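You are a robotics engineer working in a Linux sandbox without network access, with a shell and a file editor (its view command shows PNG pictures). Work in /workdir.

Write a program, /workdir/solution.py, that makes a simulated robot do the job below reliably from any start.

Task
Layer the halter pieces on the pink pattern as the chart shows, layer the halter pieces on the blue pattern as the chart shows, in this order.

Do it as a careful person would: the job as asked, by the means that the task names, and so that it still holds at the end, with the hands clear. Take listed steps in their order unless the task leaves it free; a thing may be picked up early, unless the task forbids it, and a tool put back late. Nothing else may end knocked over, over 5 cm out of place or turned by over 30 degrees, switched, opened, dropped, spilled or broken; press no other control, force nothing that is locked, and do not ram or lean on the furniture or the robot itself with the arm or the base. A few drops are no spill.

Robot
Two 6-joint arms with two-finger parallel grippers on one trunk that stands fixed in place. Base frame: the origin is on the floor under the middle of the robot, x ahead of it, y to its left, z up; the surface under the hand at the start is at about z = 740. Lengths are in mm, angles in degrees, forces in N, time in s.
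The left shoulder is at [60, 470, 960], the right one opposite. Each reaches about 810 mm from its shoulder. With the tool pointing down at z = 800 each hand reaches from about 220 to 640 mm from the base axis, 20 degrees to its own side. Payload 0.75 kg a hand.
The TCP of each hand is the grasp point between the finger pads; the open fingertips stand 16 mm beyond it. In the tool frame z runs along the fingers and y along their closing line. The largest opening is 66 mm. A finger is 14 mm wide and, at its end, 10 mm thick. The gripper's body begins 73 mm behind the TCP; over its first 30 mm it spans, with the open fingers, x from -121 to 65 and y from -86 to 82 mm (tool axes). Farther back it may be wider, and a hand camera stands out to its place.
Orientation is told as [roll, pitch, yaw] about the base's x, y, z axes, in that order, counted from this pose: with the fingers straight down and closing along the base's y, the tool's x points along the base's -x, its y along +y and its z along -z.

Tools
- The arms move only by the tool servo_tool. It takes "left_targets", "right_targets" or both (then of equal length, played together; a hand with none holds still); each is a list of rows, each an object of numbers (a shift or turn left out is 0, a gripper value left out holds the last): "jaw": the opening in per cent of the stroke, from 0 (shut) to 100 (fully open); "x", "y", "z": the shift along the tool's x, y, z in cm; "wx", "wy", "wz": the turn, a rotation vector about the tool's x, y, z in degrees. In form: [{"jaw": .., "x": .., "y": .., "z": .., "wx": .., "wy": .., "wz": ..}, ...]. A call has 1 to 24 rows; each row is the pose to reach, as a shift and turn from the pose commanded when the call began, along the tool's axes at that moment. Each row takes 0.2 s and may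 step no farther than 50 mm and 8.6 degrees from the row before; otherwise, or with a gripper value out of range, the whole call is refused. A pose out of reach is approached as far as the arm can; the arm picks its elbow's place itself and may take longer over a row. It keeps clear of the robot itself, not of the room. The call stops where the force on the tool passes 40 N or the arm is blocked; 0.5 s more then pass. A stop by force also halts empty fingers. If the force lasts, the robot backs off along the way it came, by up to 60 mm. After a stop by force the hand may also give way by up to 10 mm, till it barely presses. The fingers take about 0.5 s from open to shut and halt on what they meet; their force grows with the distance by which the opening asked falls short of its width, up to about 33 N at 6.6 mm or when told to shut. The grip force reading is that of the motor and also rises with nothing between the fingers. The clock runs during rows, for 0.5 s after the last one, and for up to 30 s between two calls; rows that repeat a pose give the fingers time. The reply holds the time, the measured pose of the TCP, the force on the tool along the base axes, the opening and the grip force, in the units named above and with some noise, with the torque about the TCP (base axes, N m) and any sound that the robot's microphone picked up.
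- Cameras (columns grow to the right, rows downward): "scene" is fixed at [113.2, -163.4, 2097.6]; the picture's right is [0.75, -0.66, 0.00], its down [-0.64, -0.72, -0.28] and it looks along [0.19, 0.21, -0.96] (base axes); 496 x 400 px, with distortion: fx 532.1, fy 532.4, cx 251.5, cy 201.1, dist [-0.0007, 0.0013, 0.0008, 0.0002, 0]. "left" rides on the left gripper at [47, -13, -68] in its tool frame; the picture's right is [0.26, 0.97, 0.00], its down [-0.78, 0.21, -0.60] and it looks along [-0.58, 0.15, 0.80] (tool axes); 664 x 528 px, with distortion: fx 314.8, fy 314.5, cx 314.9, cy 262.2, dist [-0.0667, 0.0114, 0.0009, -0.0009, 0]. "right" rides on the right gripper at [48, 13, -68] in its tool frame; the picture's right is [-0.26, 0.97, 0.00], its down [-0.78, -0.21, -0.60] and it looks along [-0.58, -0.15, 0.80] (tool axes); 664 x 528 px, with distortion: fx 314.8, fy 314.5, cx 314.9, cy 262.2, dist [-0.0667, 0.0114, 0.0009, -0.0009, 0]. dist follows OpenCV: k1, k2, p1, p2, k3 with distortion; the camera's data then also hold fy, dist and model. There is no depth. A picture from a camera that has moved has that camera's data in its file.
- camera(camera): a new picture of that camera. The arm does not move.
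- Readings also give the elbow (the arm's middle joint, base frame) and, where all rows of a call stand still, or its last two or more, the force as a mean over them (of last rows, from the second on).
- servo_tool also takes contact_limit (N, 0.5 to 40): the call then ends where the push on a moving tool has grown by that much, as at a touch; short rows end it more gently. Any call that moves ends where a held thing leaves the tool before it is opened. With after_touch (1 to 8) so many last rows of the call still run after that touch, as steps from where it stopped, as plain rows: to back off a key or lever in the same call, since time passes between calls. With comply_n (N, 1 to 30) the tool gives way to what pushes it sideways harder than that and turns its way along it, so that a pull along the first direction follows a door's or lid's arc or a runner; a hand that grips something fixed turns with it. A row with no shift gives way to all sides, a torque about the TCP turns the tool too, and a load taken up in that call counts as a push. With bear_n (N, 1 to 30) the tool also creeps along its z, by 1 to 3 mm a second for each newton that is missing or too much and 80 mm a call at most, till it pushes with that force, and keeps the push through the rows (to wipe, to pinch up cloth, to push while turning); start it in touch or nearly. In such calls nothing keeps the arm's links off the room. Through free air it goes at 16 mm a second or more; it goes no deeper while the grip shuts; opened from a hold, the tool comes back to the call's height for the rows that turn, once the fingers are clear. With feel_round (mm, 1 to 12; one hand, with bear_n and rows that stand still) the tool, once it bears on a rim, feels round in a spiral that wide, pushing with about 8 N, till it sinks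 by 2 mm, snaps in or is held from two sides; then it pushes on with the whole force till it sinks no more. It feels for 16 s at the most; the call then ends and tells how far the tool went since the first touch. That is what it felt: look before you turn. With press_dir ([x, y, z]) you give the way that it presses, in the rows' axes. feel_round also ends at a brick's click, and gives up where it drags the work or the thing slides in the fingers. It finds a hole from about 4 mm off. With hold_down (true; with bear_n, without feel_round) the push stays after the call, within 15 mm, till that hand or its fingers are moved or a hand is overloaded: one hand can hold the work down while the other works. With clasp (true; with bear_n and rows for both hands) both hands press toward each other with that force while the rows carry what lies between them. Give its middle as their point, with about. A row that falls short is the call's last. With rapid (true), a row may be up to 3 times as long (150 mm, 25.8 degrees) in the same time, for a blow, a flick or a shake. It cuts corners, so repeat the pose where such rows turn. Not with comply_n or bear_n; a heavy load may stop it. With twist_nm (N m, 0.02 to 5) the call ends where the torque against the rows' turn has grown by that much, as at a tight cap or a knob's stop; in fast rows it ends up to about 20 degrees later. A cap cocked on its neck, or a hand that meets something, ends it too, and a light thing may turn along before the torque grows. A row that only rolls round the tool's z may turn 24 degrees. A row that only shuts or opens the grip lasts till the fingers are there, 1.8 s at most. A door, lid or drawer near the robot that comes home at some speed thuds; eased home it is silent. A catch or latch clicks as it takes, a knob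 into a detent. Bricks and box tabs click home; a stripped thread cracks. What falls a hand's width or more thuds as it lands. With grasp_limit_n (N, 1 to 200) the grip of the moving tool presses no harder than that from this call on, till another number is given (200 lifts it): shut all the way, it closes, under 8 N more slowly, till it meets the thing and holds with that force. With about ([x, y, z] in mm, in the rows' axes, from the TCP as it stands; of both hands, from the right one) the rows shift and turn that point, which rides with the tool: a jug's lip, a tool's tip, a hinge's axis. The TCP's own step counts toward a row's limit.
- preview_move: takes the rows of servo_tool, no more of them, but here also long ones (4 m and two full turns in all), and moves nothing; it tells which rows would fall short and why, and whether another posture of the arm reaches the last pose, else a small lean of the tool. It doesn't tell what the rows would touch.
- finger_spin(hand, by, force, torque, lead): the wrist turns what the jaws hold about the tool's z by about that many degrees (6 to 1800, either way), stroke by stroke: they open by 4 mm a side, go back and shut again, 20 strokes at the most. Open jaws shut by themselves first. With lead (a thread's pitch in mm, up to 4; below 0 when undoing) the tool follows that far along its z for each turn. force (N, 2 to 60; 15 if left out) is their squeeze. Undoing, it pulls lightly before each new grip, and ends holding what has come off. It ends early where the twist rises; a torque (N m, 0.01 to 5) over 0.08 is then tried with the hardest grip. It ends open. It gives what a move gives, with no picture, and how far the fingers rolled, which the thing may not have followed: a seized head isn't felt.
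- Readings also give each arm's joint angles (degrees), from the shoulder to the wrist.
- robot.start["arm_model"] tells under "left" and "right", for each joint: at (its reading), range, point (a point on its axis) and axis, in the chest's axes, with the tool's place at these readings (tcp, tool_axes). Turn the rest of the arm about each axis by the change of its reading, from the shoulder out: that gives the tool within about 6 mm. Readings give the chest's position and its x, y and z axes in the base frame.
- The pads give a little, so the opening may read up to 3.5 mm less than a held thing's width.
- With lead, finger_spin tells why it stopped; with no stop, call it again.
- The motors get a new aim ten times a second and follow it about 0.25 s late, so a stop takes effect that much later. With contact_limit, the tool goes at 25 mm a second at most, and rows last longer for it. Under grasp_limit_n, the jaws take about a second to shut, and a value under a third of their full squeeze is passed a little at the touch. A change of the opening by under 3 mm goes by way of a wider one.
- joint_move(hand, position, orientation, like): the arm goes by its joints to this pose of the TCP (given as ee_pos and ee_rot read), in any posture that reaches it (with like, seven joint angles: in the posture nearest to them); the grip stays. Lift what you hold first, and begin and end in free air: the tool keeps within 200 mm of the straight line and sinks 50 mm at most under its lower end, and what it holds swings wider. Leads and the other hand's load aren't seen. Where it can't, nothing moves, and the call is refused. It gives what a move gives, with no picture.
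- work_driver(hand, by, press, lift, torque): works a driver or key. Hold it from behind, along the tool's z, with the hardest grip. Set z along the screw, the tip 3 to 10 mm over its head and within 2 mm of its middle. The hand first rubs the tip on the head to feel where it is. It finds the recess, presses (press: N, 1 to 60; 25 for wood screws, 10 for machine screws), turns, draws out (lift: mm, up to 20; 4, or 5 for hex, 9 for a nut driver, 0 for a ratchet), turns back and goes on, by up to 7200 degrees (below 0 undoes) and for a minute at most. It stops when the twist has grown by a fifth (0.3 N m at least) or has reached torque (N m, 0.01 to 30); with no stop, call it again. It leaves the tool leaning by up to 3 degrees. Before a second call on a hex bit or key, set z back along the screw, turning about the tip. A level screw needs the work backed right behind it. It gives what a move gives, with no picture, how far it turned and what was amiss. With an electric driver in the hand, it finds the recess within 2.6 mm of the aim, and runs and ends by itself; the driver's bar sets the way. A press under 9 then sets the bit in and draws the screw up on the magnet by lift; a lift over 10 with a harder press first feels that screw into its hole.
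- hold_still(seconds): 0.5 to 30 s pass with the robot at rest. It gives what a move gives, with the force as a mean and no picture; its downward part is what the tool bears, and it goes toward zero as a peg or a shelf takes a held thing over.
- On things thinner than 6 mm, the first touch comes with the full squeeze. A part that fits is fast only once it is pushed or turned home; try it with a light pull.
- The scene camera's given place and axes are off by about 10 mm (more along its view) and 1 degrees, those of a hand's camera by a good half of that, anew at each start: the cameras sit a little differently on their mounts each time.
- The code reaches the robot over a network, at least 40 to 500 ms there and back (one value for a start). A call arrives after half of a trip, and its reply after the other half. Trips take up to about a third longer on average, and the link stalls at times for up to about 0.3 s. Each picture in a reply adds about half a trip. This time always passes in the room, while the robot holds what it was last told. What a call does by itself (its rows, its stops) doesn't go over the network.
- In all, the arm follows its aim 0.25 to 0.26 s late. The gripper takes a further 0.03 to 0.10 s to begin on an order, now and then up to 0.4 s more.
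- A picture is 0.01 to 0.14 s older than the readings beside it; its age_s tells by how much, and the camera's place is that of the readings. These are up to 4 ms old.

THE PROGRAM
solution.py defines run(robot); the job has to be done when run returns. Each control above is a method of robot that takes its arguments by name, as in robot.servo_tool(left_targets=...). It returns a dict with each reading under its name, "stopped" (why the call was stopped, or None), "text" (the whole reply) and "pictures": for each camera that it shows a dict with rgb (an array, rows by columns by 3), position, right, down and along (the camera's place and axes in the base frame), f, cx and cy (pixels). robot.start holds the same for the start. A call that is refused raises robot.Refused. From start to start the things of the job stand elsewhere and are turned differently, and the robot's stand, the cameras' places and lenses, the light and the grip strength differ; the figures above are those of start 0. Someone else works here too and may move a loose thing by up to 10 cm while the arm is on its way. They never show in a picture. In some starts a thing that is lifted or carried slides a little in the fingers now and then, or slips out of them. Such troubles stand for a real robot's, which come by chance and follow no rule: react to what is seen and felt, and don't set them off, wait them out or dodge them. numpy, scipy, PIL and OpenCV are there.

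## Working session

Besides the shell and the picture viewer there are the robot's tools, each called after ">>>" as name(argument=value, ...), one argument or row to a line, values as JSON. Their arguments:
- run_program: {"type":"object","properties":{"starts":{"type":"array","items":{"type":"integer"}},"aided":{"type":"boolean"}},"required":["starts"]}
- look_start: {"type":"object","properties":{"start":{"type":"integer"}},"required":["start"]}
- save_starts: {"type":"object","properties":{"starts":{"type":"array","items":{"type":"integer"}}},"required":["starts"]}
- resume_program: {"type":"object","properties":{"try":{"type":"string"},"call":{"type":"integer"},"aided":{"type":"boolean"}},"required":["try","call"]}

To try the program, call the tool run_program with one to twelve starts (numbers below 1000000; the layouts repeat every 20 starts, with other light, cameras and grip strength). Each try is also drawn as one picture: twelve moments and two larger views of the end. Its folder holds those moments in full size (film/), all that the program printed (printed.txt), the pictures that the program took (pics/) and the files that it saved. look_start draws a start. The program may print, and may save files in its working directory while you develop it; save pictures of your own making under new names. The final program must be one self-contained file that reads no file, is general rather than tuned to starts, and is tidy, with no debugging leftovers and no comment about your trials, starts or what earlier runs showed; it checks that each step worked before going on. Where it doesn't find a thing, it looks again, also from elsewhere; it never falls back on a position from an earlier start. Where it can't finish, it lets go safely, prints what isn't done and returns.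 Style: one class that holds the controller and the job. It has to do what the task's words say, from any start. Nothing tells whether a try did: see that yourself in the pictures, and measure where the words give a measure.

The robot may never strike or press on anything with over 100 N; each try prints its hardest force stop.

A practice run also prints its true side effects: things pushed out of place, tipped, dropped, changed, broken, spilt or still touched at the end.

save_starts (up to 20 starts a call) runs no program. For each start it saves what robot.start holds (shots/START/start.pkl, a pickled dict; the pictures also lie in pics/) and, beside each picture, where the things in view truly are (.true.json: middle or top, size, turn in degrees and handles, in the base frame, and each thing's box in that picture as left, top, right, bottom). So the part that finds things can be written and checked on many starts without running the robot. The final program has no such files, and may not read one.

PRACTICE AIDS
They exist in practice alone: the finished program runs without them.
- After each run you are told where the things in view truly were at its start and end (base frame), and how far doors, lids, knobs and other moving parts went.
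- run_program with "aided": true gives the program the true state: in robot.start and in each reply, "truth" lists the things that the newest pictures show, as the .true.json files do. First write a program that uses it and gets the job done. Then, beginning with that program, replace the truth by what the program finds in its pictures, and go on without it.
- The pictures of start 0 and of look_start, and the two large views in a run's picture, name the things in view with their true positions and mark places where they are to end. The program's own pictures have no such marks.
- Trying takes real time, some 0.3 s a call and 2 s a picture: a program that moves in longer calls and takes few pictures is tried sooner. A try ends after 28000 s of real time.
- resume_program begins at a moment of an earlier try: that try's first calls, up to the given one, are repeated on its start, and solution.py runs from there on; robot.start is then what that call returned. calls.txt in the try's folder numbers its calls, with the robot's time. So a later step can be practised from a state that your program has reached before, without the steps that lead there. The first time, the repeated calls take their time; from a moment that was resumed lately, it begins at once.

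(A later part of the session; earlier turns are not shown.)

```bash
cd /workdir && cat dev/p2.py
```

```text
    # ---------------------------------------------------------------- seeing

    def view_of(self, arm, picture, place, axes):
        """A picture with its camera's pose and its tones."""
        rgb, mat = picture["rgb"].astype(np.float32), self.mat_mask(picture["rgb"])
        if mat.sum() > 3000:
            arm.mat = np.median(rgb[mat], axis=0)
        red, green, blue = cv2.split(np.log((cv2.GaussianBlur(rgb, (0, 0), 0.7) + 5) / (arm.mat + 5)).astype(np.float32))
        ripple = np.abs(red + green - cv2.GaussianBlur(red + green, (0, 0), 4)) / 2
        speckle = cv2.medianBlur(np.minimum(ripple * 2000, 60).astype(np.uint8), 15).astype(np.float32) / 2000
        return SimpleNamespace(arm=arm, picture=picture, place=place, axes=axes,
                               tones=cv2.merge([red - green, blue - green, green, speckle]))

    @staticmethod
    def pixels_of(view, points):
        """Where points lie in a view, and whether they are in it and clear of the open fingers."""
        arm, pixels = view.arm, project(view.picture, view.place, view.axes, points)
        clear = ((pixels > 2) & (pixels < np.array(view.tones.shape[1::-1]) - 3)).all(-1)
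        sight = unit((points - view.place) @ view.axes @ arm.mount_axes.T)
        for side in ([1, 1, 1], [1, -1, 1]):
            edges = (FINGER_EDGES + [0, STROKE / 2, 0]) * side + TIP - arm.mount - arm.expected[21:]
            walls = unit(np.cross(edges[:, 0], edges[:, 1]))
            walls *= np.sign(walls @ edges.mean((0, 1)))[:, None]
            clear &= (sight @ walls.T).min(-1) < -0.025
        return pixels, clear

    def from_above(self, view):
        """The tone that a view shows in each cell of the plan, and how steeply it sees the cell."""
        points = raised(self.cells, MAT_Z + 2)
        pixels, clear = self.pixels_of(view, points)
        tones = sample(cv2.GaussianBlur(view.tones, (0, 0), 1.5), pixels)
        distance = np.linalg.norm((tones[..., None, :] - list(TONES.values())) / TONE_SPREAD, axis=-1)
        return distance.argmin(-1), clear * unit(view.place - points)[..., 2]

    def draw_plan(self, view, anew=True):
        """Enters a view where it is the steepest; anew, also wherever it is steep enough."""
        tones, worth = self.from_above(view)
        better = worth > np.clip(self.plan_worth, 0.45, 0.72 if anew else 1.0)
        self.plan[better], self.plan_worth[better] = tones[better], worth[better]

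    def shows(self, *tones):
        return np.isin(self.plan, [list(TONES).index(tone) for tone in tones])

    def things(self, kind):
        """The things of a kind in the plan, with their middles, their main faces and the bearing of a corner."""
        whole = cv2.contourArea(OUTLINE.astype(np.float32)) * (SIZES[kind] / PLAN_CELL) ** 2
        labels = ndimage.label(ndimage.binary_opening(self.shows(*FACES[kind]), iterations=2))[0]
        ground, found = self.shows("mat", "plain", *PATTERNS), []
        for label in np.nonzero(np.bincount(labels.ravel())[1:] > 0.25 * whole)[0] + 1:
            blob = ndimage.binary_fill_holes(labels == label)
            ring = ndimage.binary_dilation(blob, iterations=8) & ~ndimage.binary_dilation(blob, iterations=3)
            if blob.sum() < 1.7 * whole and ground[ring].mean() > 0.5:
                middle = self.cells[blob].mean(0)
                found.append(SimpleNamespace(
                    kind=kind, blob=blob, middle=middle, share=blob.sum() / whole,
                    bearing=np.angle((((self.cells[blob] - middle) @ [1, 1j]) ** 3).sum()) / 3,
                    face=max(FACES[kind], key=lambda face: self.shows(face)[blob].sum())))
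        return found

    def loose(self, kind):
        """The things of a kind that are not yet part of a stack, the most complete first."""
        taken = [stack.pose[:2] for stack in self.stacks.values() if kind in LAYERS[:stack.layers]]
        free = [thing for thing in self.things(kind) if all(np.linalg.norm(thing.middle - at) > 60 for at in taken)]
        return sorted(free, key=lambda thing: abs(np.log(thing.share)))

    def fit_outline(self, view, face, size, pose, height, spans=(8, 4, 2.5, 2, 2), part=1.0):
        """Draws an outline onto the edges of a face's colour near it, using that part of its length from the base.

        height gives the heights of points of the rim. Returns the pose, the share of the visible rim that fits,
        and the share of it that has the face's colour just inside.
        """
        points, normals = rim(OUTLINE * size, 150)
        used = points[:, 0] < size * APEX[0] * (2 * part - 1)
        points, normals, pose = points[used], normals[used], np.array(pose, float)
        for span in spans:
            at, out, t = placed(points, pose), turned(normals, pose[2]), np.arange(-span - 2, span + 2.01, 0.25)
            probes = raised(at[:, None] + t[:, None] * out[:, None], np.reshape(height(at, out), (-1, 1)))
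            pixels, clear = self.pixels_of(view, probes)
            tones = (sample(view.tones, pixels)[..., :3] - TONES[face][:3]) / (1.6 * TONE_SPREAD[:3])
            likeness = np.exp(-0.5 * (tones ** 2).sum(-1))
            change = np.linalg.norm((tones[:, 12:-4] - tones[:, 4:-12]) * [1, 1, 2], axis=2)
            score = np.sqrt(change) * likeness[:, :-16] * np.clip(1.3 - likeness[:, 16:] / (likeness[:, :-16] + 0.01), 0, 1)
            near = score > 0.6 * score.max(1, keepdims=True)
            miss = t[8:-8][(change * near).argmax(1)]
            visible, strength = clear.all(1), np.clip(score.max(1) / 0.3, 0, 1)
            weight = visible * strength / (1 + (2 * miss / span) ** 2) ** 2
            lever = at - pose[:2]
            jacobian = np.column_stack([out, lever[:, 0] * out[:, 1] - lever[:, 1] * out[:, 0]])
            pose += np.linalg.solve(jacobian.T * weight @ jacobian + np.diag([0.1, 0.1, 300]), jacobian.T * weight @ miss)
        count = max(visible.sum(), len(points) / 2)
        return SimpleNamespace(pose=pose, fit=np.exp(-0.5 * (miss[visible & (strength > 0.5)] / 1.2) ** 2).sum() / count,
                               filled=(likeness[visible, 0] > 0.2).sum() / count)

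    def fit_thing(self, view, thing, heading, z=MAT_Z + CLOTH_THICKNESS):
        """Gives a thing its pose. Its three corners are much alike; the one toward heading is the likeliest apex."""
        def height(at, out):
            if thing.kind in PATTERNS:  # where its side faces the camera, a pattern's colour ends at the mat
                return np.where(((view.place[:2] - at) * out).sum(1) > 0, MAT_Z + 1, PATTERN_Z)
            return z

        size = SIZES[thing.kind]
        fits = [self.fit_outline(view, thing.face, size, np.r_[thing.middle - turned(CENTROID * size, angle), angle], height)
                for angle in thing.bearing + np.radians([0, 120, 240])]
        best = max(fits, key=lambda found: found.fit + 0.06 * np.cos(found.pose[2] - heading))
        thing.pose, thing.fit, thing.filled = np.r_[best.pose[:2], wrap(best.pose[2])], best.fit, best.filled
        return thing

    def fit_held(self, view, face, stack, guess, lift):
        """Fits a piece that lies on a stack but for its apex, which is held up by lift."""
        border, normals = rim(OUTLINE * SIZES[stack.colour], 60)

        def height(at, _):
            beyond = ((within(at, stack.pose)[:, None] - border) * normals).sum(2).max(1)
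            station = np.linalg.norm(at - placed(APEX, guess), axis=1)
            lying = np.interp(beyond, [5, 35], [self.top_of(stack), MAT_Z]) + CLOTH_THICKNESS
            return lying + lift * np.clip(1 - station / 70, 0, 1) ** 2

        return self.fit_outline(view, face, 1.0, guess, height, spans=(12, 6, 3, 2, 2), part=0.8 if lift < 15 else 0.66)

    @staticmethod
    def top_of(stack):
        return PATTERN_Z + CLOTH_THICKNESS * stack.layers

    def look_at(self, arm, point, yaw=0.0):
        """A view with the point just below the open fingertips, entered in the plan."""
        self.park(self.other(arm))
        sight = arm.mount - TIP + 250 * unit(TIP + [14, 0, 0] - arm.mount)
        yaw, pitch, place = self.wound(arm, point, yaw), np.radians(10), raised(point, 910)
        for _ in range(4):
            place = (place + raised(point, MAT_Z) - self.leaned(arm, place, yaw, pitch) @ sight) / 2
        self.cross(arm, np.r_[place, yaw, pitch], jaw=STROKE, rest=2)
        view = self.look(arm)
        self.draw_plan(view)
        return view

    def wound(self, arm, point, yaw):
        """The same yaw, wound to where the wrist can reach it."""
        bearing = self.outward(arm, point)[1]
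        return bearing + np.clip(wrap(yaw - bearing), -WRIST_TURN, WRIST_TURN)

    def nearest_arm(self, *points):
        return min(self.arms.values(), key=lambda arm: max(self.outward(arm, point)[0] for point in points))

    def locate(self, kind, near, heading=0.0, arm=None):
        """Looks closely at the thing of a kind that was last seen near a point, and follows it if it has moved."""
        for attempt in range(4):
            view = self.look_at(arm or self.nearest_arm(near), near, yaw=[0.0, 0.0, 0.6, -0.6][attempt])
            found = [thing for thing in self.loose(kind) if np.linalg.norm(thing.middle - near) < 140]
            if not found:
                continue
            thing = min(found, key=lambda thing: np.linalg.norm(thing.middle - near))
            centred, near = np.linalg.norm(thing.middle - near) < 25, thing.middle
            self.fit_thing(view, thing, heading)
            if centred and (thing.fit > 0.6 or attempt > 1):
                return thing
        raise GiveUp(f"the {kind} piece is not where it was")

    # ---------------------------------------------------------------- getting ready

    def prepare(self, arm):
        """Finds the fingertips in the hand's picture, and the arm's errors from three views of the grid."""
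        x, y, turn = 380.0, 210.0 * arm.side, -arm.side * np.radians(70)
        self.travel(arm, [x, y, 900], rest=2)
        picture = self.robot.camera(camera=arm.name)["pictures"][arm.name]
        self.find_fingertips(arm, picture, STROKE)
        self.register(arm, picture, arm.q)
        for stop in ([x, y, 835, turn], [x + 40, y - 70 * arm.side, 850, turn / 3.5, np.radians(-15)]):
            self.travel(arm, stop, rest=2)
            self.look(arm)

    def join_frames(self, view):
        """Both arms must count the grid's lines alike: shifts an arm's frame to where its view agrees with the plan."""
        tones, worth = self.from_above(view)
        both, arm = (worth > 0.65) & (self.plan_worth > 0.65), view.arm
        shifts = [GRID * [i, k] for i in (0, -1, 1) for k in (0, -1, 1)]
        shift = max(shifts, key=lambda way: (np.roll(tones, np.rint(way / PLAN_CELL).astype(int), (0, 1)) == self.plan)[both].sum())
        arm.errors[15:17] += shift
        arm.expected[15:17] += shift
        arm.sightings = [(q, place + raised(shift, 0), axes) for q, place, axes in arm.sightings]
        view.place = view.place + raised(shift, 0)

    def survey(self, first=False):
        """Draws the plan afresh from views of both hands."""
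        self.plan_worth[:] = 0
        for arm in self.arms.values():
            self.park(self.other(arm))
            if first:
                self.prepare(arm)
            for count, (x, y) in enumerate(((250, 30), (430, 130), (430, 330), (250, 430), (250, 230))):
                self.cross(arm, [x, y * arm.side, 930, 0, np.radians(8)], jaw=STROKE, rest=2)
                view = self.look(arm)
                if first and count == 0:
                    self.join_frames(view)
                self.draw_plan(view, anew=False)
            if len(arm.sightings) < 3:
                raise GiveUp(f"the {arm.name} hand's camera finds no grid on the mat")
```

```bash
cd /workdir && cat dev/p3.py
```

```text
    # ---------------------------------------------------------------- taking hold

    def can_reach(self, arm, place, axes):
        q, miss = self.solve(arm, place, axes, arm.aim)
        if miss > 1:
            return False
        row = self.row(arm.command, *self.chain(arm, q)[:2], arm.jaw)
        return "fall short" not in self.robot.preview_move(**{arm.name + "_targets": [row]})["text"]

    def stances(self, arm, point, yaw):
        """Yaws and pitches in which the hand reaches a point of the mat, the most upright and square first."""
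        yaw = self.wound(arm, point, yaw)
        choices = sorted(((skew, pitch) for skew in (0, 8, -8, 16, -16) for pitch in range(24, -40, -6)),
                         key=lambda choice: 1.3 * abs(choice[0]) + abs(choice[1]))
        return [(yaw + skew, pitch) for skew, pitch in np.radians(choices)
                if self.stretch(arm, raised(point, MAT_Z), tool_axes(yaw + skew, pitch)) < REACH - 5]

    def land(self, arm, point, axes):
        """Lowers the fingertips till they bear lightly on the mat."""
        self.move(arm, raised(point, MAT_Z + 14), axes, step=20)
        self.settle(arm, 1.5, 1)
        for height in (8, 3.5):
            self.move(arm, raised(point, MAT_Z + height), axes, step=4)
        force = arm.name + "_wrist_force"
        free, give = self.state[force][2], np.clip((self.outward(arm, point)[0] / 330) ** 2, 0.6, 2.5)
        for _ in range(14):
            place, turn = self.tip_pose(arm)
            step = max(0.7 * (place[2] - MAT_Z - 0.5), give)
            arm.aim = arm.aim + self.solve(arm, place - step * UP, turn, arm.q)[0] - arm.q
            stopped = self.send(arm, [(*self.led(arm), arm.jaw)])
            height = self.tip_pose(arm)[0][2]
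            if place[2] - height > 0.5 * step and height > MAT_Z + 1.5:
                free = self.state[force][2]
            if stopped or (self.state[force][2] - free > 4 and place[2] - height < 0.3 * step):
                return

    def stack_under(self, point):
        """The stack that open fingers at a point would come down on, if any."""
        for stack in self.stacks.values():
            border = placed(OUTLINE * SIZES[stack.colour], stack.pose).astype(np.float32)
            if cv2.pointPolygonTest(border, tuple(map(float, point)), True) > -6:
                return stack
        return None

    def pinch(self, arm, thing, station, facing=1, corner=0):
        """Takes a piece by a corner, with a finger on the mat to either side, so that it rises between them.

        The hand faces the way the corner points, or with facing -1 the other way. Returns where it grips the piece.
        """
        soft, pose = thing.kind != "cup", joined(thing.pose, CORNERS[corner])
        apex, ahead = placed(APEX * SIZES[thing.kind], pose), turned([1, 0], pose[2])
        distance, bearing = self.outward(arm, apex)
        creep = turned([np.interp(distance, [400, 560, 660], [0.5, 2, 5]), 0], bearing)
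        stances = self.stances(arm, apex - station * ahead, pose[2] + (facing < 0) * np.pi)
        if not stances:
            raise GiveUp(f"the {thing.kind} piece is out of reach")
        self.cross(arm, np.r_[max(apex[0], STAND_X + 70), apex[1], 860, stances[0]], jaw=48 if soft else STROKE, rest=0)
        for stance in stances:
            axes = tool_axes(*stance)
            edge = 6 * axes[:2, 2] @ ahead  # a leaning fingertip meets the cloth with its edge
            point = apex - (station - edge) * ahead - creep
            if self.can_reach(arm, raised(point, MAT_Z - 1), axes):
                break
        else:
            raise GiveUp(f"the {thing.kind} piece lies too near the robot")
        self.travel(arm, np.r_[max(point[0], STAND_X + 50), point[1], 830, stance], np.r_[point, 789, stance], rest=0)

        stack = self.stack_under(point)
        if stack is None:
            self.land(arm, point, axes)
            miss = within(self.tip_pose(arm)[0][:2] - point - 0.6 * creep, np.r_[0, 0, pose[2]])
            if abs(miss[0]) > 2 or abs(miss[1]) > 3.5:
                point = point - 0.8 * turned(miss, pose[2])
                self.land(arm, point, axes)
        else:
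            self.move(arm, raised(point + creep, self.top_of(stack) + 8), axes, step=10)
            self.move(arm, raised(point + creep, self.top_of(stack) + 1), axes, step=3)
            self.settle(arm)
        for count in range(5):
            self.grip(arm, 0, grasp_limit_n=200 if soft else 10)
            if count and self.state[arm.name + "_grasp_force"] > (14 if soft else 7):
                break
        place = self.tip_pose(arm)[0]
        stopped = self.move(arm, place + 14 * UP, axes, step=6)
        depth = (apex - place[:2]) @ ahead + edge
        if stopped or depth < 4 or self.state[arm.name + "_opening"] < 0.8:
            self.move(arm, place + 4 * UP, axes, step=6)
            self.let_go(arm)
            raise GiveUp(f"the fingers got no firm hold of the {thing.kind} piece")
        arm.load, self.plan[thing.blob] = thing.kind, list(TONES).index("mat")
        return SimpleNamespace(at=within(place[:2], pose), skew=wrap(stance[0] - pose[2]), pitch=stance[1],
                               height=place[2] - (self.top_of(stack) if stack else MAT_Z))

    def let_go(self, arm, opening=30.0, forward=6.0, rise=45.0):
        """Opens, and draws the fingers up and a little the way the hand faces."""
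        arm.load = None
        self.grip(arm, opening)
        away = raised(turned([forward, 0], arm.turn[0]), rise)
        self.travel(arm, np.r_[self.aimed(arm)[0] + away, arm.turn], step=12, rest=0)

    # ---------------------------------------------------------------- towing the gold

    @staticmethod
    def bent_track(start, bend, radius, run):
        """The poses of a piece that is towed round a bend and then straight on."""
        arc = radius * abs(bend)
        way = np.linspace(0, arc + run, 13)
        headings = start[2] + bend * np.minimum(way / max(arc, 1), 1)
        middle = (headings[1:] + headings[:-1]) / 2
        steps = np.diff(way)[:, None] * np.column_stack([np.cos(middle), np.sin(middle)])
        return trailing(placed(AXLE, start) + np.vstack([[0, 0], np.cumsum(steps, axis=0)]), headings)

    @staticmethod
    def smooth_track(start, end):
        """The poses of a piece that is towed along a curve which runs out straight into a pose."""
        span = np.linalg.norm(placed(AXLE, end) - placed(AXLE, start))
        knots = np.array([placed(AXLE + [span * share, 0], pose)
                          for share, pose in ((0, start), (0.22, start), (-0.55, end), (-0.3, end), (0, end))])
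        t = np.linspace(0, 1, 19)[:, None]
        for _ in range(4):
            ahead = np.diff(knots, axis=-2)
            knots = knots[..., :-1, :] + t[..., None] * ahead
        return trailing(knots[:, 0], np.unwrap(np.r_[start[2], np.arctan2(ahead[:, 0, 1], ahead[:, 0, 0])])[1:])

    def room_for(self, piece):
        """How far each cell of the plan is from anything but bare mat and from any other piece; the mat's bounds."""
        own = ndimage.binary_dilation(piece.blob, iterations=3)
        taken = np.any([thing.blob for kind in LAYERS for thing in self.things(kind)], axis=0) & ~own
        bare, free = (ndimage.distance_transform_edt(area) * PLAN_CELL for area in (self.shows("mat") | own, ~taken))
        low, high = np.percentile(self.cells[bare > 4], [0.2, 99.8], axis=0) + [[-6], [6]]
        return SimpleNamespace(bare=bare, free=free, low=low, high=high)

    @staticmethod
    def lack(distances, points, wanted):
        """The share of the room wanted round some points that is missing."""
        cells = np.moveaxis((points - PLAN_CORNER) / PLAN_CELL, -1, 0)
        return np.mean(np.clip(1 - ndimage.map_coordinates(distances, cells, order=1) / wanted, 0, 1), axis=-1)

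    def rate(self, room, corner, track, flip=False):
        """A tow by a corner with the hand that suits it best, the pose in which it leaves the piece, and its cost."""
        last = joined(track[-1], [-2 * APEX[0] - FLIP_GAIN, 0, np.pi]) if flip else track[-1]
        swept = along(BODY, np.vstack([track, last]))
        grip, hands = placed(APEX, track[0]), along(np.array([[TOW_LEAD, 0]]), track)[:, 0]
        cost = (900 * self.lack(room.free, swept[-1], 10) + 1200 * self.lack(room.free, swept, 6).max()
                + 300 * self.lack(room.bare, placed(FINGER_ROOM, track[0]), 10)
                + 20 * np.abs(swept - np.clip(swept, room.low, room.high)).sum(2).mean(1).max()
                + 8 * max(min(STAND_X + 36, hands[0, 0]) - hands[:, 0].min(), 0)
                + 4 * max(STAND_X + 25 + 45 * abs(np.sin(track[0, 2])) - grip[0], 0))
        points = np.vstack([grip, hands, placed(APEX, last) if flip else hands[-1]])
        headings, options = np.r_[track[0, 2], track[:, 2], track[-1, 2]], []
        for arm in self.arms.values():
            x, y = (points - arm.points[1, :2]).T
            distance = np.hypot(x, y)
            strain = (0.8 * max(distance[0] - 550, 0) + flip * 0.5 * max(distance[-1] - 570, 0)
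                      + 2 * max(distance.max() - 640, 0) + 2 * max(190 - distance.min(), 0))
            for facing in (1, -1):
                twist = np.abs(wrap(headings + (facing < 0) * np.pi - np.arctan2(y, x))).max()
                if twist < WRIST_TURN:
                    options.append((strain + 3 * twist, arm.name, facing))
        strain, hand, facing = min(options, default=(np.inf, HANDS[0], 1))
        return SimpleNamespace(arm=self.arms[hand], facing=facing, corner=corner, track=track, flip=flip, home=False,
                               result=joined(last, inverse(CORNERS[-corner if flip else corner])), cost=cost + strain)

    def way_home(self, room, pose, stack):
        """The best tow from a pose onto a stack. Only a long and nearly straight one brings a piece in line."""
        tows = []
        for corner in (1, -1):
            track = self.smooth_track(joined(pose, CORNERS[corner]), joined(stack.pose, CORNERS[corner]))
            steps = np.linalg.norm(np.diff(along(AXLE[None], track)[:, 0], axis=0), axis=1) + 1e-3
            curvature = np.abs(np.diff(track[:, 2]) / steps).max()
            tow = self.rate(room, corner, track) if curvature < 1 / 25 else SimpleNamespace(cost=np.inf)
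            tow.cost += 8000 * max(curvature - 1 / 300, 0) + 0.6 * max(170 - steps.sum(), 0) + 0.05 * steps.sum()
            tow.home = True
            tows.append(tow)
        return min(tows, key=lambda tow: tow.cost)

    def next_tow(self, piece, stack):
        """Tows a piece home if it can; else turns it over or shifts it, to where it has a good way home."""
        room, flip = self.room_for(piece), piece.face == "glitter"
        best = SimpleNamespace(cost=np.inf) if flip else self.way_home(room, piece.pose, stack)
        if best.cost < FAIR_TOW:
            return best
        tows = []
        for corner in (0, 1, -1):
            for bend, radius, run in itertools.product(np.radians(np.arange(-108, 109, 12)), (70, 140, 280), range(0, 280, 20)):
                if radius * abs(bend) + run < 300 and (bend or radius == 70):
                    tow = self.rate(room, corner, self.bent_track(joined(piece.pose, CORNERS[corner]), bend, radius, run), flip)
                    tow.cost += 25 * abs(bend) + 0.03 * run + (0 if flip else FAIR_TOW)
                    tows.append(tow)
        for tow in sorted(tows, key=lambda tow: tow.cost):
            if tow.cost > best.cost:
                break
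            tow.cost += self.way_home(room, tow.result, stack).cost
            best = min(best, tow, key=lambda tow: tow.cost)
        if best.cost == np.inf:
            raise GiveUp("there is no way to tow the gold piece")
        return best

    def tow(self, piece, tow, stack):
        """Drags a piece by a lifted corner, turns it like a page if it is to be turned, and lets the corner fall."""
        arm, track = tow.arm, tow.track
        self.park(self.other(arm))
        hold = self.pinch(arm, piece, station=7.0, facing=tow.facing, corner=tow.corner)
        yaw, pitch, _ = arm.turn
        yaw -= wrap(yaw - track[0, 2] - (tow.facing < 0) * np.pi) + track[0, 2]
        height = TOW_HEIGHT if not tow.home else self.choice("height", HOME_HEIGHT)
        lead = hold.at[0] - slack(height)
        shares = np.linspace(0, 1, len(track))
        floors = MAT_Z + tow.home * (PATTERN_Z - MAT_Z) * np.minimum(2 * shares, 1)
        last = 0.0 if not tow.home else pitch + tow.facing * self.choice("lean", 0.0)
        self.travel(arm, *[np.r_[placed([lead, hold.at[1]], pose), floor + height, yaw + pose[2], pitch + (last - pitch) * min(1.5 * share, 1)]
                           for pose, floor, share in zip(track, floors, shares)][::2], step=11, rest=2)
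        end = track[-1]
        if tow.flip:
            arc = ((-30, 68, 0.25), (30, 62, 0.75), (60, 45, 1), (85, 28, 1))
            self.travel(arm, *[np.r_[placed(-APEX - [past, 0], end), MAT_Z + z, yaw + end[2], -tow.facing * FLIP_PITCH * share]
                               for past, z, share in arc], step=10)
            self.let_go(arm, opening=50, forward=-30 * tow.facing, rise=42)
        elif tow.home:
            self.settle(arm)
            self.let_go(arm, opening=16, forward=0)
        else:
            self.travel(arm, np.r_[placed([hold.at[0] - slack(HOME_HEIGHT), 0], end), MAT_Z + HOME_HEIGHT, arm.turn], step=8)
            self.let_go(arm, opening=16, forward=0)

    def choice(self, name, value):
        return value

    # ---------------------------------------------------------------- laying

    def find_stack(self, view, stack):
        """Finds a stack again by its top, in case it has been moved."""
        self.draw_plan(view)
        found = self.things(LAYERS[stack.layers - 1] if stack.layers else stack.colour)
        top = min(found, key=lambda thing: np.linalg.norm(thing.middle - stack.pose[:2]), default=None)
        if top is not None and np.linalg.norm(top.middle - stack.pose[:2]) < 130:
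            self.fit_thing(view, top, stack.pose[2], self.top_of(stack))
            if top.fit > 0.6 and (not stack.layers or np.linalg.norm(top.pose[:2] - stack.pose[:2]) > 12):
                stack.pose = top.pose

    def watch(self, arm, stack):
        """Sets the other hand's camera beside a stack. Returns a function that takes a view from there."""
        eye = self.other(arm)
        x, y = placed([-74, -152 * arm.side], stack.pose)
        forward = max(STAND_X + 60 - x, 0)
        self.cross(eye, [x + forward, y, 941, 0, forward / 150, arm.side * np.radians(35)], jaw=STROKE, rest=2)
        first = self.look(eye)
        self.find_stack(first, stack)
        return lambda: self.view_of(eye, self.robot.camera(camera=eye.name)["pictures"][eye.name], first.place, first.axes)

    @staticmethod
    def worst_miss(pose, stack):
        return np.linalg.norm(within(placed(OUTLINE, pose), stack.pose) - OUTLINE, axis=1).max()

    def draw_in(self, arm, hold, stack):
        """Spreads a hanging piece by dragging it over the stand's top, and draws it from there toward the stack."""
        def on_axis(x, z, pitch=0.0):
            y = stack.pose[1] + (x - stack.pose[0]) * np.tan(stack.pose[2])
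            return np.array([x, y, z, stack.pose[2] + hold.skew, pitch])

        self.travel(arm, on_axis(STAND_X + 90, CARRY_Z), on_axis(STAND_X + 75, STAND_Z + 94), step=20, rest=0)
        self.travel(arm, on_axis(STAND_X + 40, STAND_Z + 60), on_axis(STAND_X - 60, STAND_Z + 60), step=10)
        take_view = self.watch(arm, stack)

        # The piece's base must leave the stand before its middle lies down, so the hand stays higher for a near stack.
        pitch, home = max(hold.pitch, np.radians(-12)), placed(hold.at, stack.pose)[0]
        high = np.interp(home, [STAND_X + 170, STAND_X + 215], [22, 0])
        self.travel(arm, on_axis(STAND_X + 5, STAND_Z + 58), on_axis(STAND_X + 45, STAND_Z + 32),
                    on_axis(STAND_X + 75, STAND_Z - 13 + high), on_axis(STAND_X + 130, STAND_Z - 37 + high, pitch),
                    on_axis(max(home - 52 - slack(self.lay_height), STAND_X + 147),
                            self.top_of(stack) + max(self.lay_height, 9 + high * 0.7), pitch), step=9, rest=2)
        return take_view

    def steer(self, arm, hold, face, stack, take_view):
        """Drags a piece home on a stack, swinging the hand out to bring its base in line. Returns its last fit."""
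        floor, grip = self.top_of(stack), np.array([hold.at[0] + 3, 0])
        length, home = grip[0] - AXLE[0], AXLE[0] - 1.2
        axle = within(self.tip_pose(arm)[0][:2], stack.pose) * [1, 0] - [length, 0]
        rests = [32, 18, 8, 2, 0, 0]
        while True:
            tip = self.tip_pose(arm)[0]
            way = tip[:2] - placed(axle, stack.pose)
            angle, lift = np.arctan2(way[1], way[0]), tip[2] - floor
            guess = np.r_[tip[:2] - turned([hold.at[0] - slack(lift), 0], angle), angle]
            found = self.fit_held(take_view(), face, stack, guess, lift)
            axle, held = within([placed(AXLE, found.pose), placed(grip, found.pose)], stack.pose)
            short = home - axle[0]
            rests = [rest for rest in rests if rest < max(short - 3, 1)]
            if not rests or found.fit < 0.2 or (len(rests) == 1 and short < 1 and abs(held[1]) < 1):
                return found
            rest = rests.pop(0)
            swing = np.clip(-axle[1] * (length / max(short - 4, 8) - 0.5), -22, 22) if rest > 2 else 0.0
            lead = np.sqrt(length ** 2 - (swing - axle[1]) ** 2)
            first, last = axle[0] + np.clip(short - rest, 0, 3), max(home - rest, axle[0])
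            height = max(self.lay_height, 9) if rest > 2 else self.lay_height
            stops = [np.r_[tip[:2] + turned([x + lead + slack(lift) - slack(z), swing] - held, stack.pose[2]), floor + z, arm.turn]
                     for x, z in ((first, (lift + height) / 2), (last, height))]
            self.travel(arm, *stops, step=5, rest=2)

    def lay(self, arm, piece, stack):
        """Takes a piece of cloth to a stack, and lets go only when it lies flat and in place there."""
        hold = self.pinch(arm, piece, station=8.0)
        self.lay_height = self.choice("lay", 5.0)
        for allowed in (3.2, 3.8, 4.5, 6.0):
            place, (yaw, pitch, _) = self.aimed(arm)[0], arm.turn
            peel = ((15, 21, 1), (40, 71, 0.7), (60, CARRY_Z - place[2], 0.3))
            self.travel(arm, *[np.r_[place + raised(turned([-back, 0], yaw - hold.skew), rise), yaw, pitch * share]
                               for back, rise, share in peel], step=14, rest=0)
            found = self.steer(arm, hold, piece.face, stack, self.draw_in(arm, hold, stack))
            if found.fit > 0.5 and found.filled > 0.85 and self.worst_miss(found.pose, stack) < allowed:
                break
        self.let_go(arm, forward=0)

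    def set_cup(self, arm, cup, stack):
        """Carries the cup level, and sets it down in the middle of a stack."""
        size, hold = SIZES["cup"], self.pinch(arm, cup, station=10.0)
        self.travel(arm, np.r_[self.aimed(arm)[0][:2], 850, arm.turn], step=15, rest=0)
        take_view = self.watch(arm, stack)
        goal = np.r_[placed(0.7 * (1 - size) * CENTROID, stack.pose), stack.pose[2]]
        floor = self.top_of(stack) + hold.height
        stop = np.r_[placed(hold.at, goal), floor + 7, goal[2] + hold.skew, hold.pitch]
        self.travel(arm, stop + [0, 0, 850 - stop[2], 0, 0], stop + [0, 0, 25, 0, 0], step=25, rest=0)
        self.travel(arm, stop, step=6, rest=2)
        self.settle(arm)
        z = self.tip_pose(arm)[0][2] - hold.height + 2
        found = self.fit_outline(take_view(), "cup", size, goal, lambda *_: z, spans=(14, 7, 3, 2, 2), part=0.7)
        self.travel(arm, stop - [0, 0, 3, 0, 0], step=3)
        self.let_go(arm, opening=60, forward=0)

    # ---------------------------------------------------------------- the job

    def choose(self, kind, stack):
        """The loose thing of a kind that belongs to a stack: as many as are needed, and of them the nearest to it."""
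        others = [other for other in self.stacks.values() if other is not stack and kind in LAYERS[other.layers:]]
        for _ in range(2):
            found = self.loose(kind)[:1 + len(others)]
            if len(found) > len(others):
                break
            self.survey()
        if not found:
            raise GiveUp(f"no loose {kind} piece is to be seen")
        return min(found, key=lambda thing: np.linalg.norm(thing.middle - stack.pose[:2])
                   - sum(np.linalg.norm(thing.middle - other.pose[:2]) for other in others))

    def lies_on(self, arm, kind, stack):
        """Looks whether a piece lies flat and in place on top of a stack."""
        view = self.look_at(arm, placed(CENTROID, stack.pose))
        size, z = SIZES[kind], self.top_of(stack) + CLOTH_THICKNESS
        goal = np.r_[placed(0.7 * (1 - size) * CENTROID, stack.pose), stack.pose[2]]
        found = self.fit_outline(view, FACES[kind][-1], size, goal, lambda *_: z)
        miss = np.linalg.norm(placed(OUTLINE * size, found.pose) - placed(OUTLINE * size, goal), axis=1).max()
        return found.fit > 0.45 and miss < (12 if kind == "cup" else 8)

    def add_layer(self, stack):
        kind = LAYERS[stack.layers]
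        near, heading, trouble = self.choose(kind, stack).middle, stack.pose[2], None
        for _ in range(6):
            home = placed(APEX, stack.pose)
            try:
                piece = self.locate(kind, near, heading)
                near, heading = piece.middle, piece.pose[2]
                if kind == "gold":
                    tow = self.next_tow(piece, stack)
                    self.tow(piece, tow, stack)
                    arm, near, heading = tow.arm, placed(CENTROID, tow.result), tow.result[2]
                    if not tow.home:
                        continue
                else:
                    arm = self.nearest_arm(placed(APEX * SIZES[kind], piece.pose), home)
                    self.park(self.other(arm))
                    (self.set_cup if kind == "cup" else self.lay)(arm, piece, stack)
                if self.lies_on(arm, kind, stack):
                    stack.layers += 1
                    return
                trouble = "it did not come to lie flat and in place"
            except GiveUp as reason:
                trouble = reason
                self.free_hands()
                self.survey()
            near = self.choose(kind, stack).middle
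        raise GiveUp(trouble or "it would not turn over")

    def free_hands(self):
        """Sets down what a hand still holds, over the mat, and takes both hands out of the way."""
        for arm in sorted(self.arms.values(), key=lambda arm: not arm.load):
            self.start_afresh(arm)
            if arm.load and self.state[arm.name + "_opening"] > 0.6:
                x, y = np.maximum(self.aimed(arm)[0][:2], [STAND_X + 130, -np.inf])
                self.cross(arm, np.r_[x, y, 900, arm.turn], rest=0)
                self.travel(arm, np.r_[x + 40, y, 830], np.r_[x + 110, y, 790], step=15)
            if arm.load or arm.jaw < 20:
                self.let_go(arm)
            self.park(arm)

    def run(self):
        try:
            self.survey(first=True)
            for colour in PATTERNS:
                pattern = self.locate(colour, self.choose_pattern(colour).middle)
                self.stacks[colour] = SimpleNamespace(colour=colour, pose=pattern.pose, layers=0)
            for stack in self.stacks.values():
                while stack.layers < len(LAYERS):
                    self.add_layer(stack)
        except (GiveUp, self.robot.Refused) as reason:
            print(f"Stopped: {reason}.")
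        try:
            self.free_hands()
        except (GiveUp, self.robot.Refused) as reason:
            print(f"The hands may not be clear: {reason}.")
        for colour in PATTERNS:
            missing = LAYERS[self.stacks[colour].layers if colour in self.stacks else 0:]
            print(f"Not done on the {colour} pattern: {', '.join(missing)}." if missing else f"The {colour} pattern is layered.")

    def choose_pattern(self, colour):
        if not self.loose(colour):
            self.survey()
        if not self.loose(colour):
            raise GiveUp(f"the {colour} pattern is not to be seen")
        return self.loose(colour)[0]


def run(robot):
    HalterJob(robot).run()
```

```bash
cd /workdir && cat dev/dbg.py && cat dev/mk.sh && cat dev/e19.py && ls runs && ls runs/024_start1 | head -50
```

```text
# ======== development layer
import pickle, time, traceback
np.set_printoptions(precision=1, suppress=True, linewidth=170)
_log = open('log.txt', 'w')
def log(*a): _log.write(' '.join(str(x) for x in a) + '\n'); _log.flush()
PAL = np.array([[60,120,60],[0,215,255],[0,128,128],[255,255,255],[150,190,240],[40,40,40],[200,100,255],[255,150,60],[128,0,128]], np.uint8)
class Spy:
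    def __init__(s, robot): s.r = robot; s.start = robot.start; s.truth = robot.start.get('truth'); s.Refused = robot.Refused
    def camera(s, **k):
        r = s.r.camera(**k); s.truth = r.get('truth'); return r
    def __getattr__(s, n): return getattr(s.r, n)
deg = lambda a: round(float(np.degrees(a)), 1)
LIMIT = 800
class Dbg(HalterJob):
    n = 0; cur = None
    def t(s): return int(s.state['time_s'])
    def keep(s, view, tag, **more):
        s.n += 1; cv2.imwrite(f'x_{s.n:03d}_{tag}_{view.arm.name}.png', view.picture['rgb'][:, :, ::-1])
        pic = {k: v for k, v in view.picture.items() if k != 'rgb'}
        pickle.dump(dict(pic=pic, place=view.place, axes=view.axes, hand=view.arm.name, shift=view.arm.expected[21:], truth=s.robot.truth, stacks={k: vars(v).copy() for k, v in s.stacks.items()}, **more), open(f'x_{s.n:03d}_{tag}_{view.arm.name}.pkl', 'wb'))
    def plan_pic(s, tag): s.n += 1; cv2.imwrite(f'p_{s.n:03d}_{tag}.png', PAL[s.plan][::-1, ::-1]); np.save(f'p_{s.n:03d}_{tag}.npy', s.plan.astype(np.int8))
    def true(s, name, near):
        ts = [x for x in s.robot.truth or [] if name in x['name']]
        return min(ts, key=lambda x: np.linalg.norm(np.array(x['centre'][:2]) - near)) if ts else None
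    def send(s, arm, poses, **o):
        r = super().send(arm, poses, **o)
        if 'short' in s.state['text']: log('  SHORT', s.state['text'][:200])
        if r: log('  STOP', arm.name, s.t(), r[:130], s.tip_pose(arm)[0])
        return r
    def grip(s, arm, opening, **o):
        super().grip(arm, opening, **o); s.gs = getattr(s, 'gs', 0) + bool(s.state['stopped'])
        if s.state['stopped'] and 'passed its limit at 40' not in s.state['stopped']: log('  GRIPSTOP', s.state['stopped'][:120])
    def survey(s, first=False):
        super().survey(first); s.plan_pic('survey')
        log('survey', s.t(), [len(a.sightings) for a in s.arms.values()], [a.expected[15:17] for a in s.arms.values()], ' '.join(f"{k[:4]}{len(s.loose(k))}" for k in SIZES))
    def look_at(s, *a, **k): s.cur = super().look_at(*a, **k); return s.cur
    def locate(s, kind, near, heading=0.0, arm=None):
        n0 = s.t()
        if n0 > LIMIT: raise TimeoutError
        try: t = super().locate(kind, near, heading, arm)
        finally: s.keep(s.cur, 'see' + kind)
        log(f' see {t.face} {s.cur.arm.name[0]} {t.pose[:2]} {deg(t.pose[2])} fit {t.fit:.2f} {t.filled:.2f} t{n0}'); return t
    def pinch(s, arm, thing, station, facing=1, corner=0):
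        s.gs = 0; s.lands = 0; h = super().pinch(arm, thing, station, facing, corner)
        log(f"  pinch {arm.name[0]} {h.at - APEX*SIZES[thing.kind]} h {h.height:.1f} pitch {deg(h.pitch)} skew {deg(wrap(h.skew, np.pi))} o {s.state[arm.name + '_opening']} lands {s.lands} stops {s.gs}"); return h
    def land(s, *a): s.lands += 1; super().land(*a)
    def next_tow(s, piece, stack):
        t = super().next_tow(piece, stack); s.plan_pic('lane'); tr = t.track
        log('  tow', 'home' if t.home else 'flip' if t.flip else 'shift', t.arm.name[0], 'corner', t.corner, 'facing', t.facing, 'bend', deg(tr[-1][2] - tr[0][2]), 'cost', round(t.cost), 'to', t.result[:2], deg(wrap(t.result[2]))); return t
    def tow(s, piece, tow, stack):
        s.towed = tow; super().tow(piece, tow, stack)
    def let_go(s, arm, *a, **k):
        if arm.load == 'gold': s.keep(s.look(arm), 'release', tip=s.tip_pose(arm)); log('  release miss', s.tip_pose(arm)[0] - s.aimed(arm)[0], 'o', s.state[arm.name + '_opening'])
        super().let_go(arm, *a, **k)
    def draw_in(s, *a):
        s.trail = []; return super().draw_in(*a)
    def fit_held(s, view, face, stack, guess, lift):
        f = super().fit_held(view, face, stack, guess, lift); s.keep(view, 'held' + face, guess=guess, lift=lift, face=face, colour=stack.colour)
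        a, g = within([placed(AXLE, f.pose), placed([70, 0], f.pose)], stack.pose); s.trail.append(f"{a[0] + 45:.0f}/{a[1]:+.1f}/{g[1]:+.0f} f{f.fit*100:.0f},{f.filled*100:.0f}"); return f
    def steer(s, arm, hold, face, stack, take_view):
        try: f = super().steer(arm, hold, face, stack, take_view)
        finally: log('  steer', ' | '.join(s.trail))
        log(f"  held {within(f.pose[:2], stack.pose)} {deg(f.pose[2] - stack.pose[2])} worst {s.worst_miss(f.pose, stack):.1f}"); return f
    def find_stack(s, view, stack):
        p = stack.pose.copy(); super().find_stack(view, stack); s.keep(view, 'back')
        if (p != stack.pose).any(): log('  stack moved', stack.pose[:2] - p[:2], deg(stack.pose[2] - p[2]))
    def fit_outline(s, view, face, size, *a, **k):
        s.last = super().fit_outline(view, face, size, *a, **k)
        if k.get('part') == 0.7: s.keep(view, 'heldcup', z=a[1](0, 0), goal=a[0]); log(f"  cupheld {within(s.last.pose[:2], a[0])} {deg(s.last.pose[2] - a[0][2])} f {s.last.fit:.2f} {s.last.filled:.2f}")
        return s.last
    def lies_on(s, arm, kind, stack):
        ok = super().lies_on(arm, kind, stack); f = s.last; s.keep(s.cur, 'done' + kind); t = s.true(kind, stack.pose[:2]); p = s.true(stack.colour, stack.pose[:2])
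        tr = f"true {np.array(t['centre'][:2]) - p['centre'][:2] + [17, 0]} top {t['top_z']}" if t and p else ''
        if kind == 'gold':
            c = CORNERS[s.towed.corner]; got = joined(f.pose, c); tr += f" axle {within(placed(AXLE, got), s.towed.track[-1]) - AXLE} corner {within(placed(APEX, got), s.towed.track[-1]) - APEX}"
        log(f"RESULT {stack.colour} {kind} {ok} {within(f.pose[:2], stack.pose)} {deg(f.pose[2] - stack.pose[2])} f {f.fit:.2f} {f.filled:.2f} {tr} t{s.t()}"); return ok
    def free_hands(s):
        e = traceback.format_exc()
        if 'GiveUp' in e or 'Dropped' in e: log('TROUBLE', e.strip().split('\n')[-1][-170:])
        super().free_hands()
def run(robot):
    try: Dbg(Spy(robot)).run()
    except Exception: log(traceback.format_exc()[-900:])
cd /workdir; cat dev/p1.py dev/p2.py dev/p3.py > dev/final.py
if [ "$1" = final ]; then cp dev/final.py solution.py; else cat dev/final.py dev/dbg.py $1 > solution.py; fi


class Ex(Dbg):
    def choice(s, name, value):
        v = s.rng.choice({'height': [20, 30, 30, 40, 50], 'lean': [0, 0, 0.25] if s.stacks['pink'].pose[0] > 290 else [0], 'lay': [18, 28]}[name]); log('  choice', name, v); return float(v)
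    def lies_on(s, arm, kind, stack):
        s.ok = super().lies_on(arm, kind, stack); return True
    def worst_miss(s, pose, stack): return min(Dbg.worst_miss(pose, stack), 3.1)
    def run(s):
        s.rng = np.random.default_rng(int(s.robot.start['pictures']['left']['rgb'].sum()))
        s.survey(first=True)
        for colour in PATTERNS:
            pattern = s.locate(colour, s.choose_pattern(colour).middle)
            s.stacks[colour] = SimpleNamespace(colour=colour, pose=pattern.pose, layers=0)
        try:
            for _ in range(3): s.add_layer(s.stacks['pink'])
            stack = s.stacks['blue']; s.add_layer(stack); stack.layers = 0
            for corner in (0, 1, -1):
                try:
                    piece = s.locate('gold', placed(CENTROID, stack.pose), 0.0)
                    a, b = joined(piece.pose, CORNERS[corner]), joined(joined(stack.pose, CORNERS[corner]), [4, 0, 0]); b[2] = a[2] + wrap(b[2] - a[2])
                    log('TUG', corner, 'wanted axle', within(placed(AXLE, b), a) - AXLE, 'corner', within(placed(APEX, b), a) - APEX)
                    tow = s.rate(s.room_for(piece), corner, np.linspace(a, b, 3)); tow.home = True
                    s.tow(piece, tow, stack); s.lies_on(tow.arm, 'gold', stack)
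                except GiveUp: s.free_hands()
        except GiveUp: log('gave up')
        s.free_hands(); arm = s.arms['left']
        s.travel(arm, [260, 330, 860], [240, 330, 775], jaw=48)
        r = s.robot.servo_tool(left_targets=[{'x': 2.5}, {'x': 5}, {'x': 7}, {'x': 7, 'z': -1}]); log('SHORTTEST', r['stopped'], r['text'][:500])
        r = s.robot.servo_tool(left_targets=[{'x': -3}]); log(r['left_ee_pos'], arm.command[0])
def run(robot):
    try: Ex(Spy(robot)).run()
    except Exception: log(traceback.format_exc()[-900:])
002_start2
003_start2
004_start16
005_start2
006_start2
007_start2
008_start2
008_start22
008_start42
008_start7
009_start1
009_start3
009_start4
009_start5
009_start6
009_start8
010_start1
010_start3
010_start4
010_start5
010_start6
011_start1
011_start3
011_start4
012_start1
012_start3
012_start4
012_start5
013_start1
013_start3
013_start4
013_start5
014_start1
014_start3
014_start4
014_start5
015_start10
015_start4
015_start5
015_start6
015_start8
015_start9
016_start5
016_start6
017_start10
017_start4
017_start5
017_start6
017_start8
017_start9
018_start1
018_start10
018_start3
018_start4
018_start5
018_start6
018_start8
018_start9
019_start15
019_start3
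019_start4
019_start5
019_start6
019_start8
020_start3
020_start4
020_start5
020_start6
020_start8
020_start9
021_start0
021_start1
021_start15
021_start16
021_start2
021_start3
021_start4
021_start5
022_start0
022_start1
022_start12
022_start15
022_start16
022_start2
022_start3
022_start4
023_start16
024_start0
024_start1
024_start12
024_start15
024_start16
024_start19
024_start2
024_start3
024_start4
024_start5
calls.txt
film
film.png
log.txt
p_001_survey.npy
p_001_survey.png
p_005_lane.npy
p_005_lane.png
p_008_lane.npy
p_008_lane.png
p_062_lane.npy
p_062_lane.png
p_065_lane.npy
p_065_lane.png
pics
printed.txt
solution.py
x_002_seepink_left.pkl
x_002_seepink_left.png
x_003_seeblue_right.pkl
x_003_seeblue_right.png
x_004_seegold_left.pkl
x_004_seegold_left.png
x_006_release_left.pkl
x_006_release_left.png
x_007_seegold_left.pkl
x_007_seegold_left.png
x_009_release_left.pkl
x_009_release_left.png
x_010_donegold_left.pkl
x_010_donegold_left.png
x_011_seemesh_left.pkl
x_011_seemesh_left.png
x_012_back_right.pkl
x_012_back_right.png
x_013_heldmesh_right.pkl
x_013_heldmesh_right.png
x_014_heldmesh_right.pkl
x_014_heldmesh_right.png
x_015_heldmesh_right.pkl
x_015_heldmesh_right.png
x_016_heldmesh_right.pkl
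x_016_heldmesh_right.png
x_017_heldmesh_right.pkl
x_017_heldmesh_right.png
x_018_heldmesh_right.pkl
x_018_heldmesh_right.png
x_019_back_right.pkl
x_019_back_right.png
x_020_heldmesh_right.pkl
```

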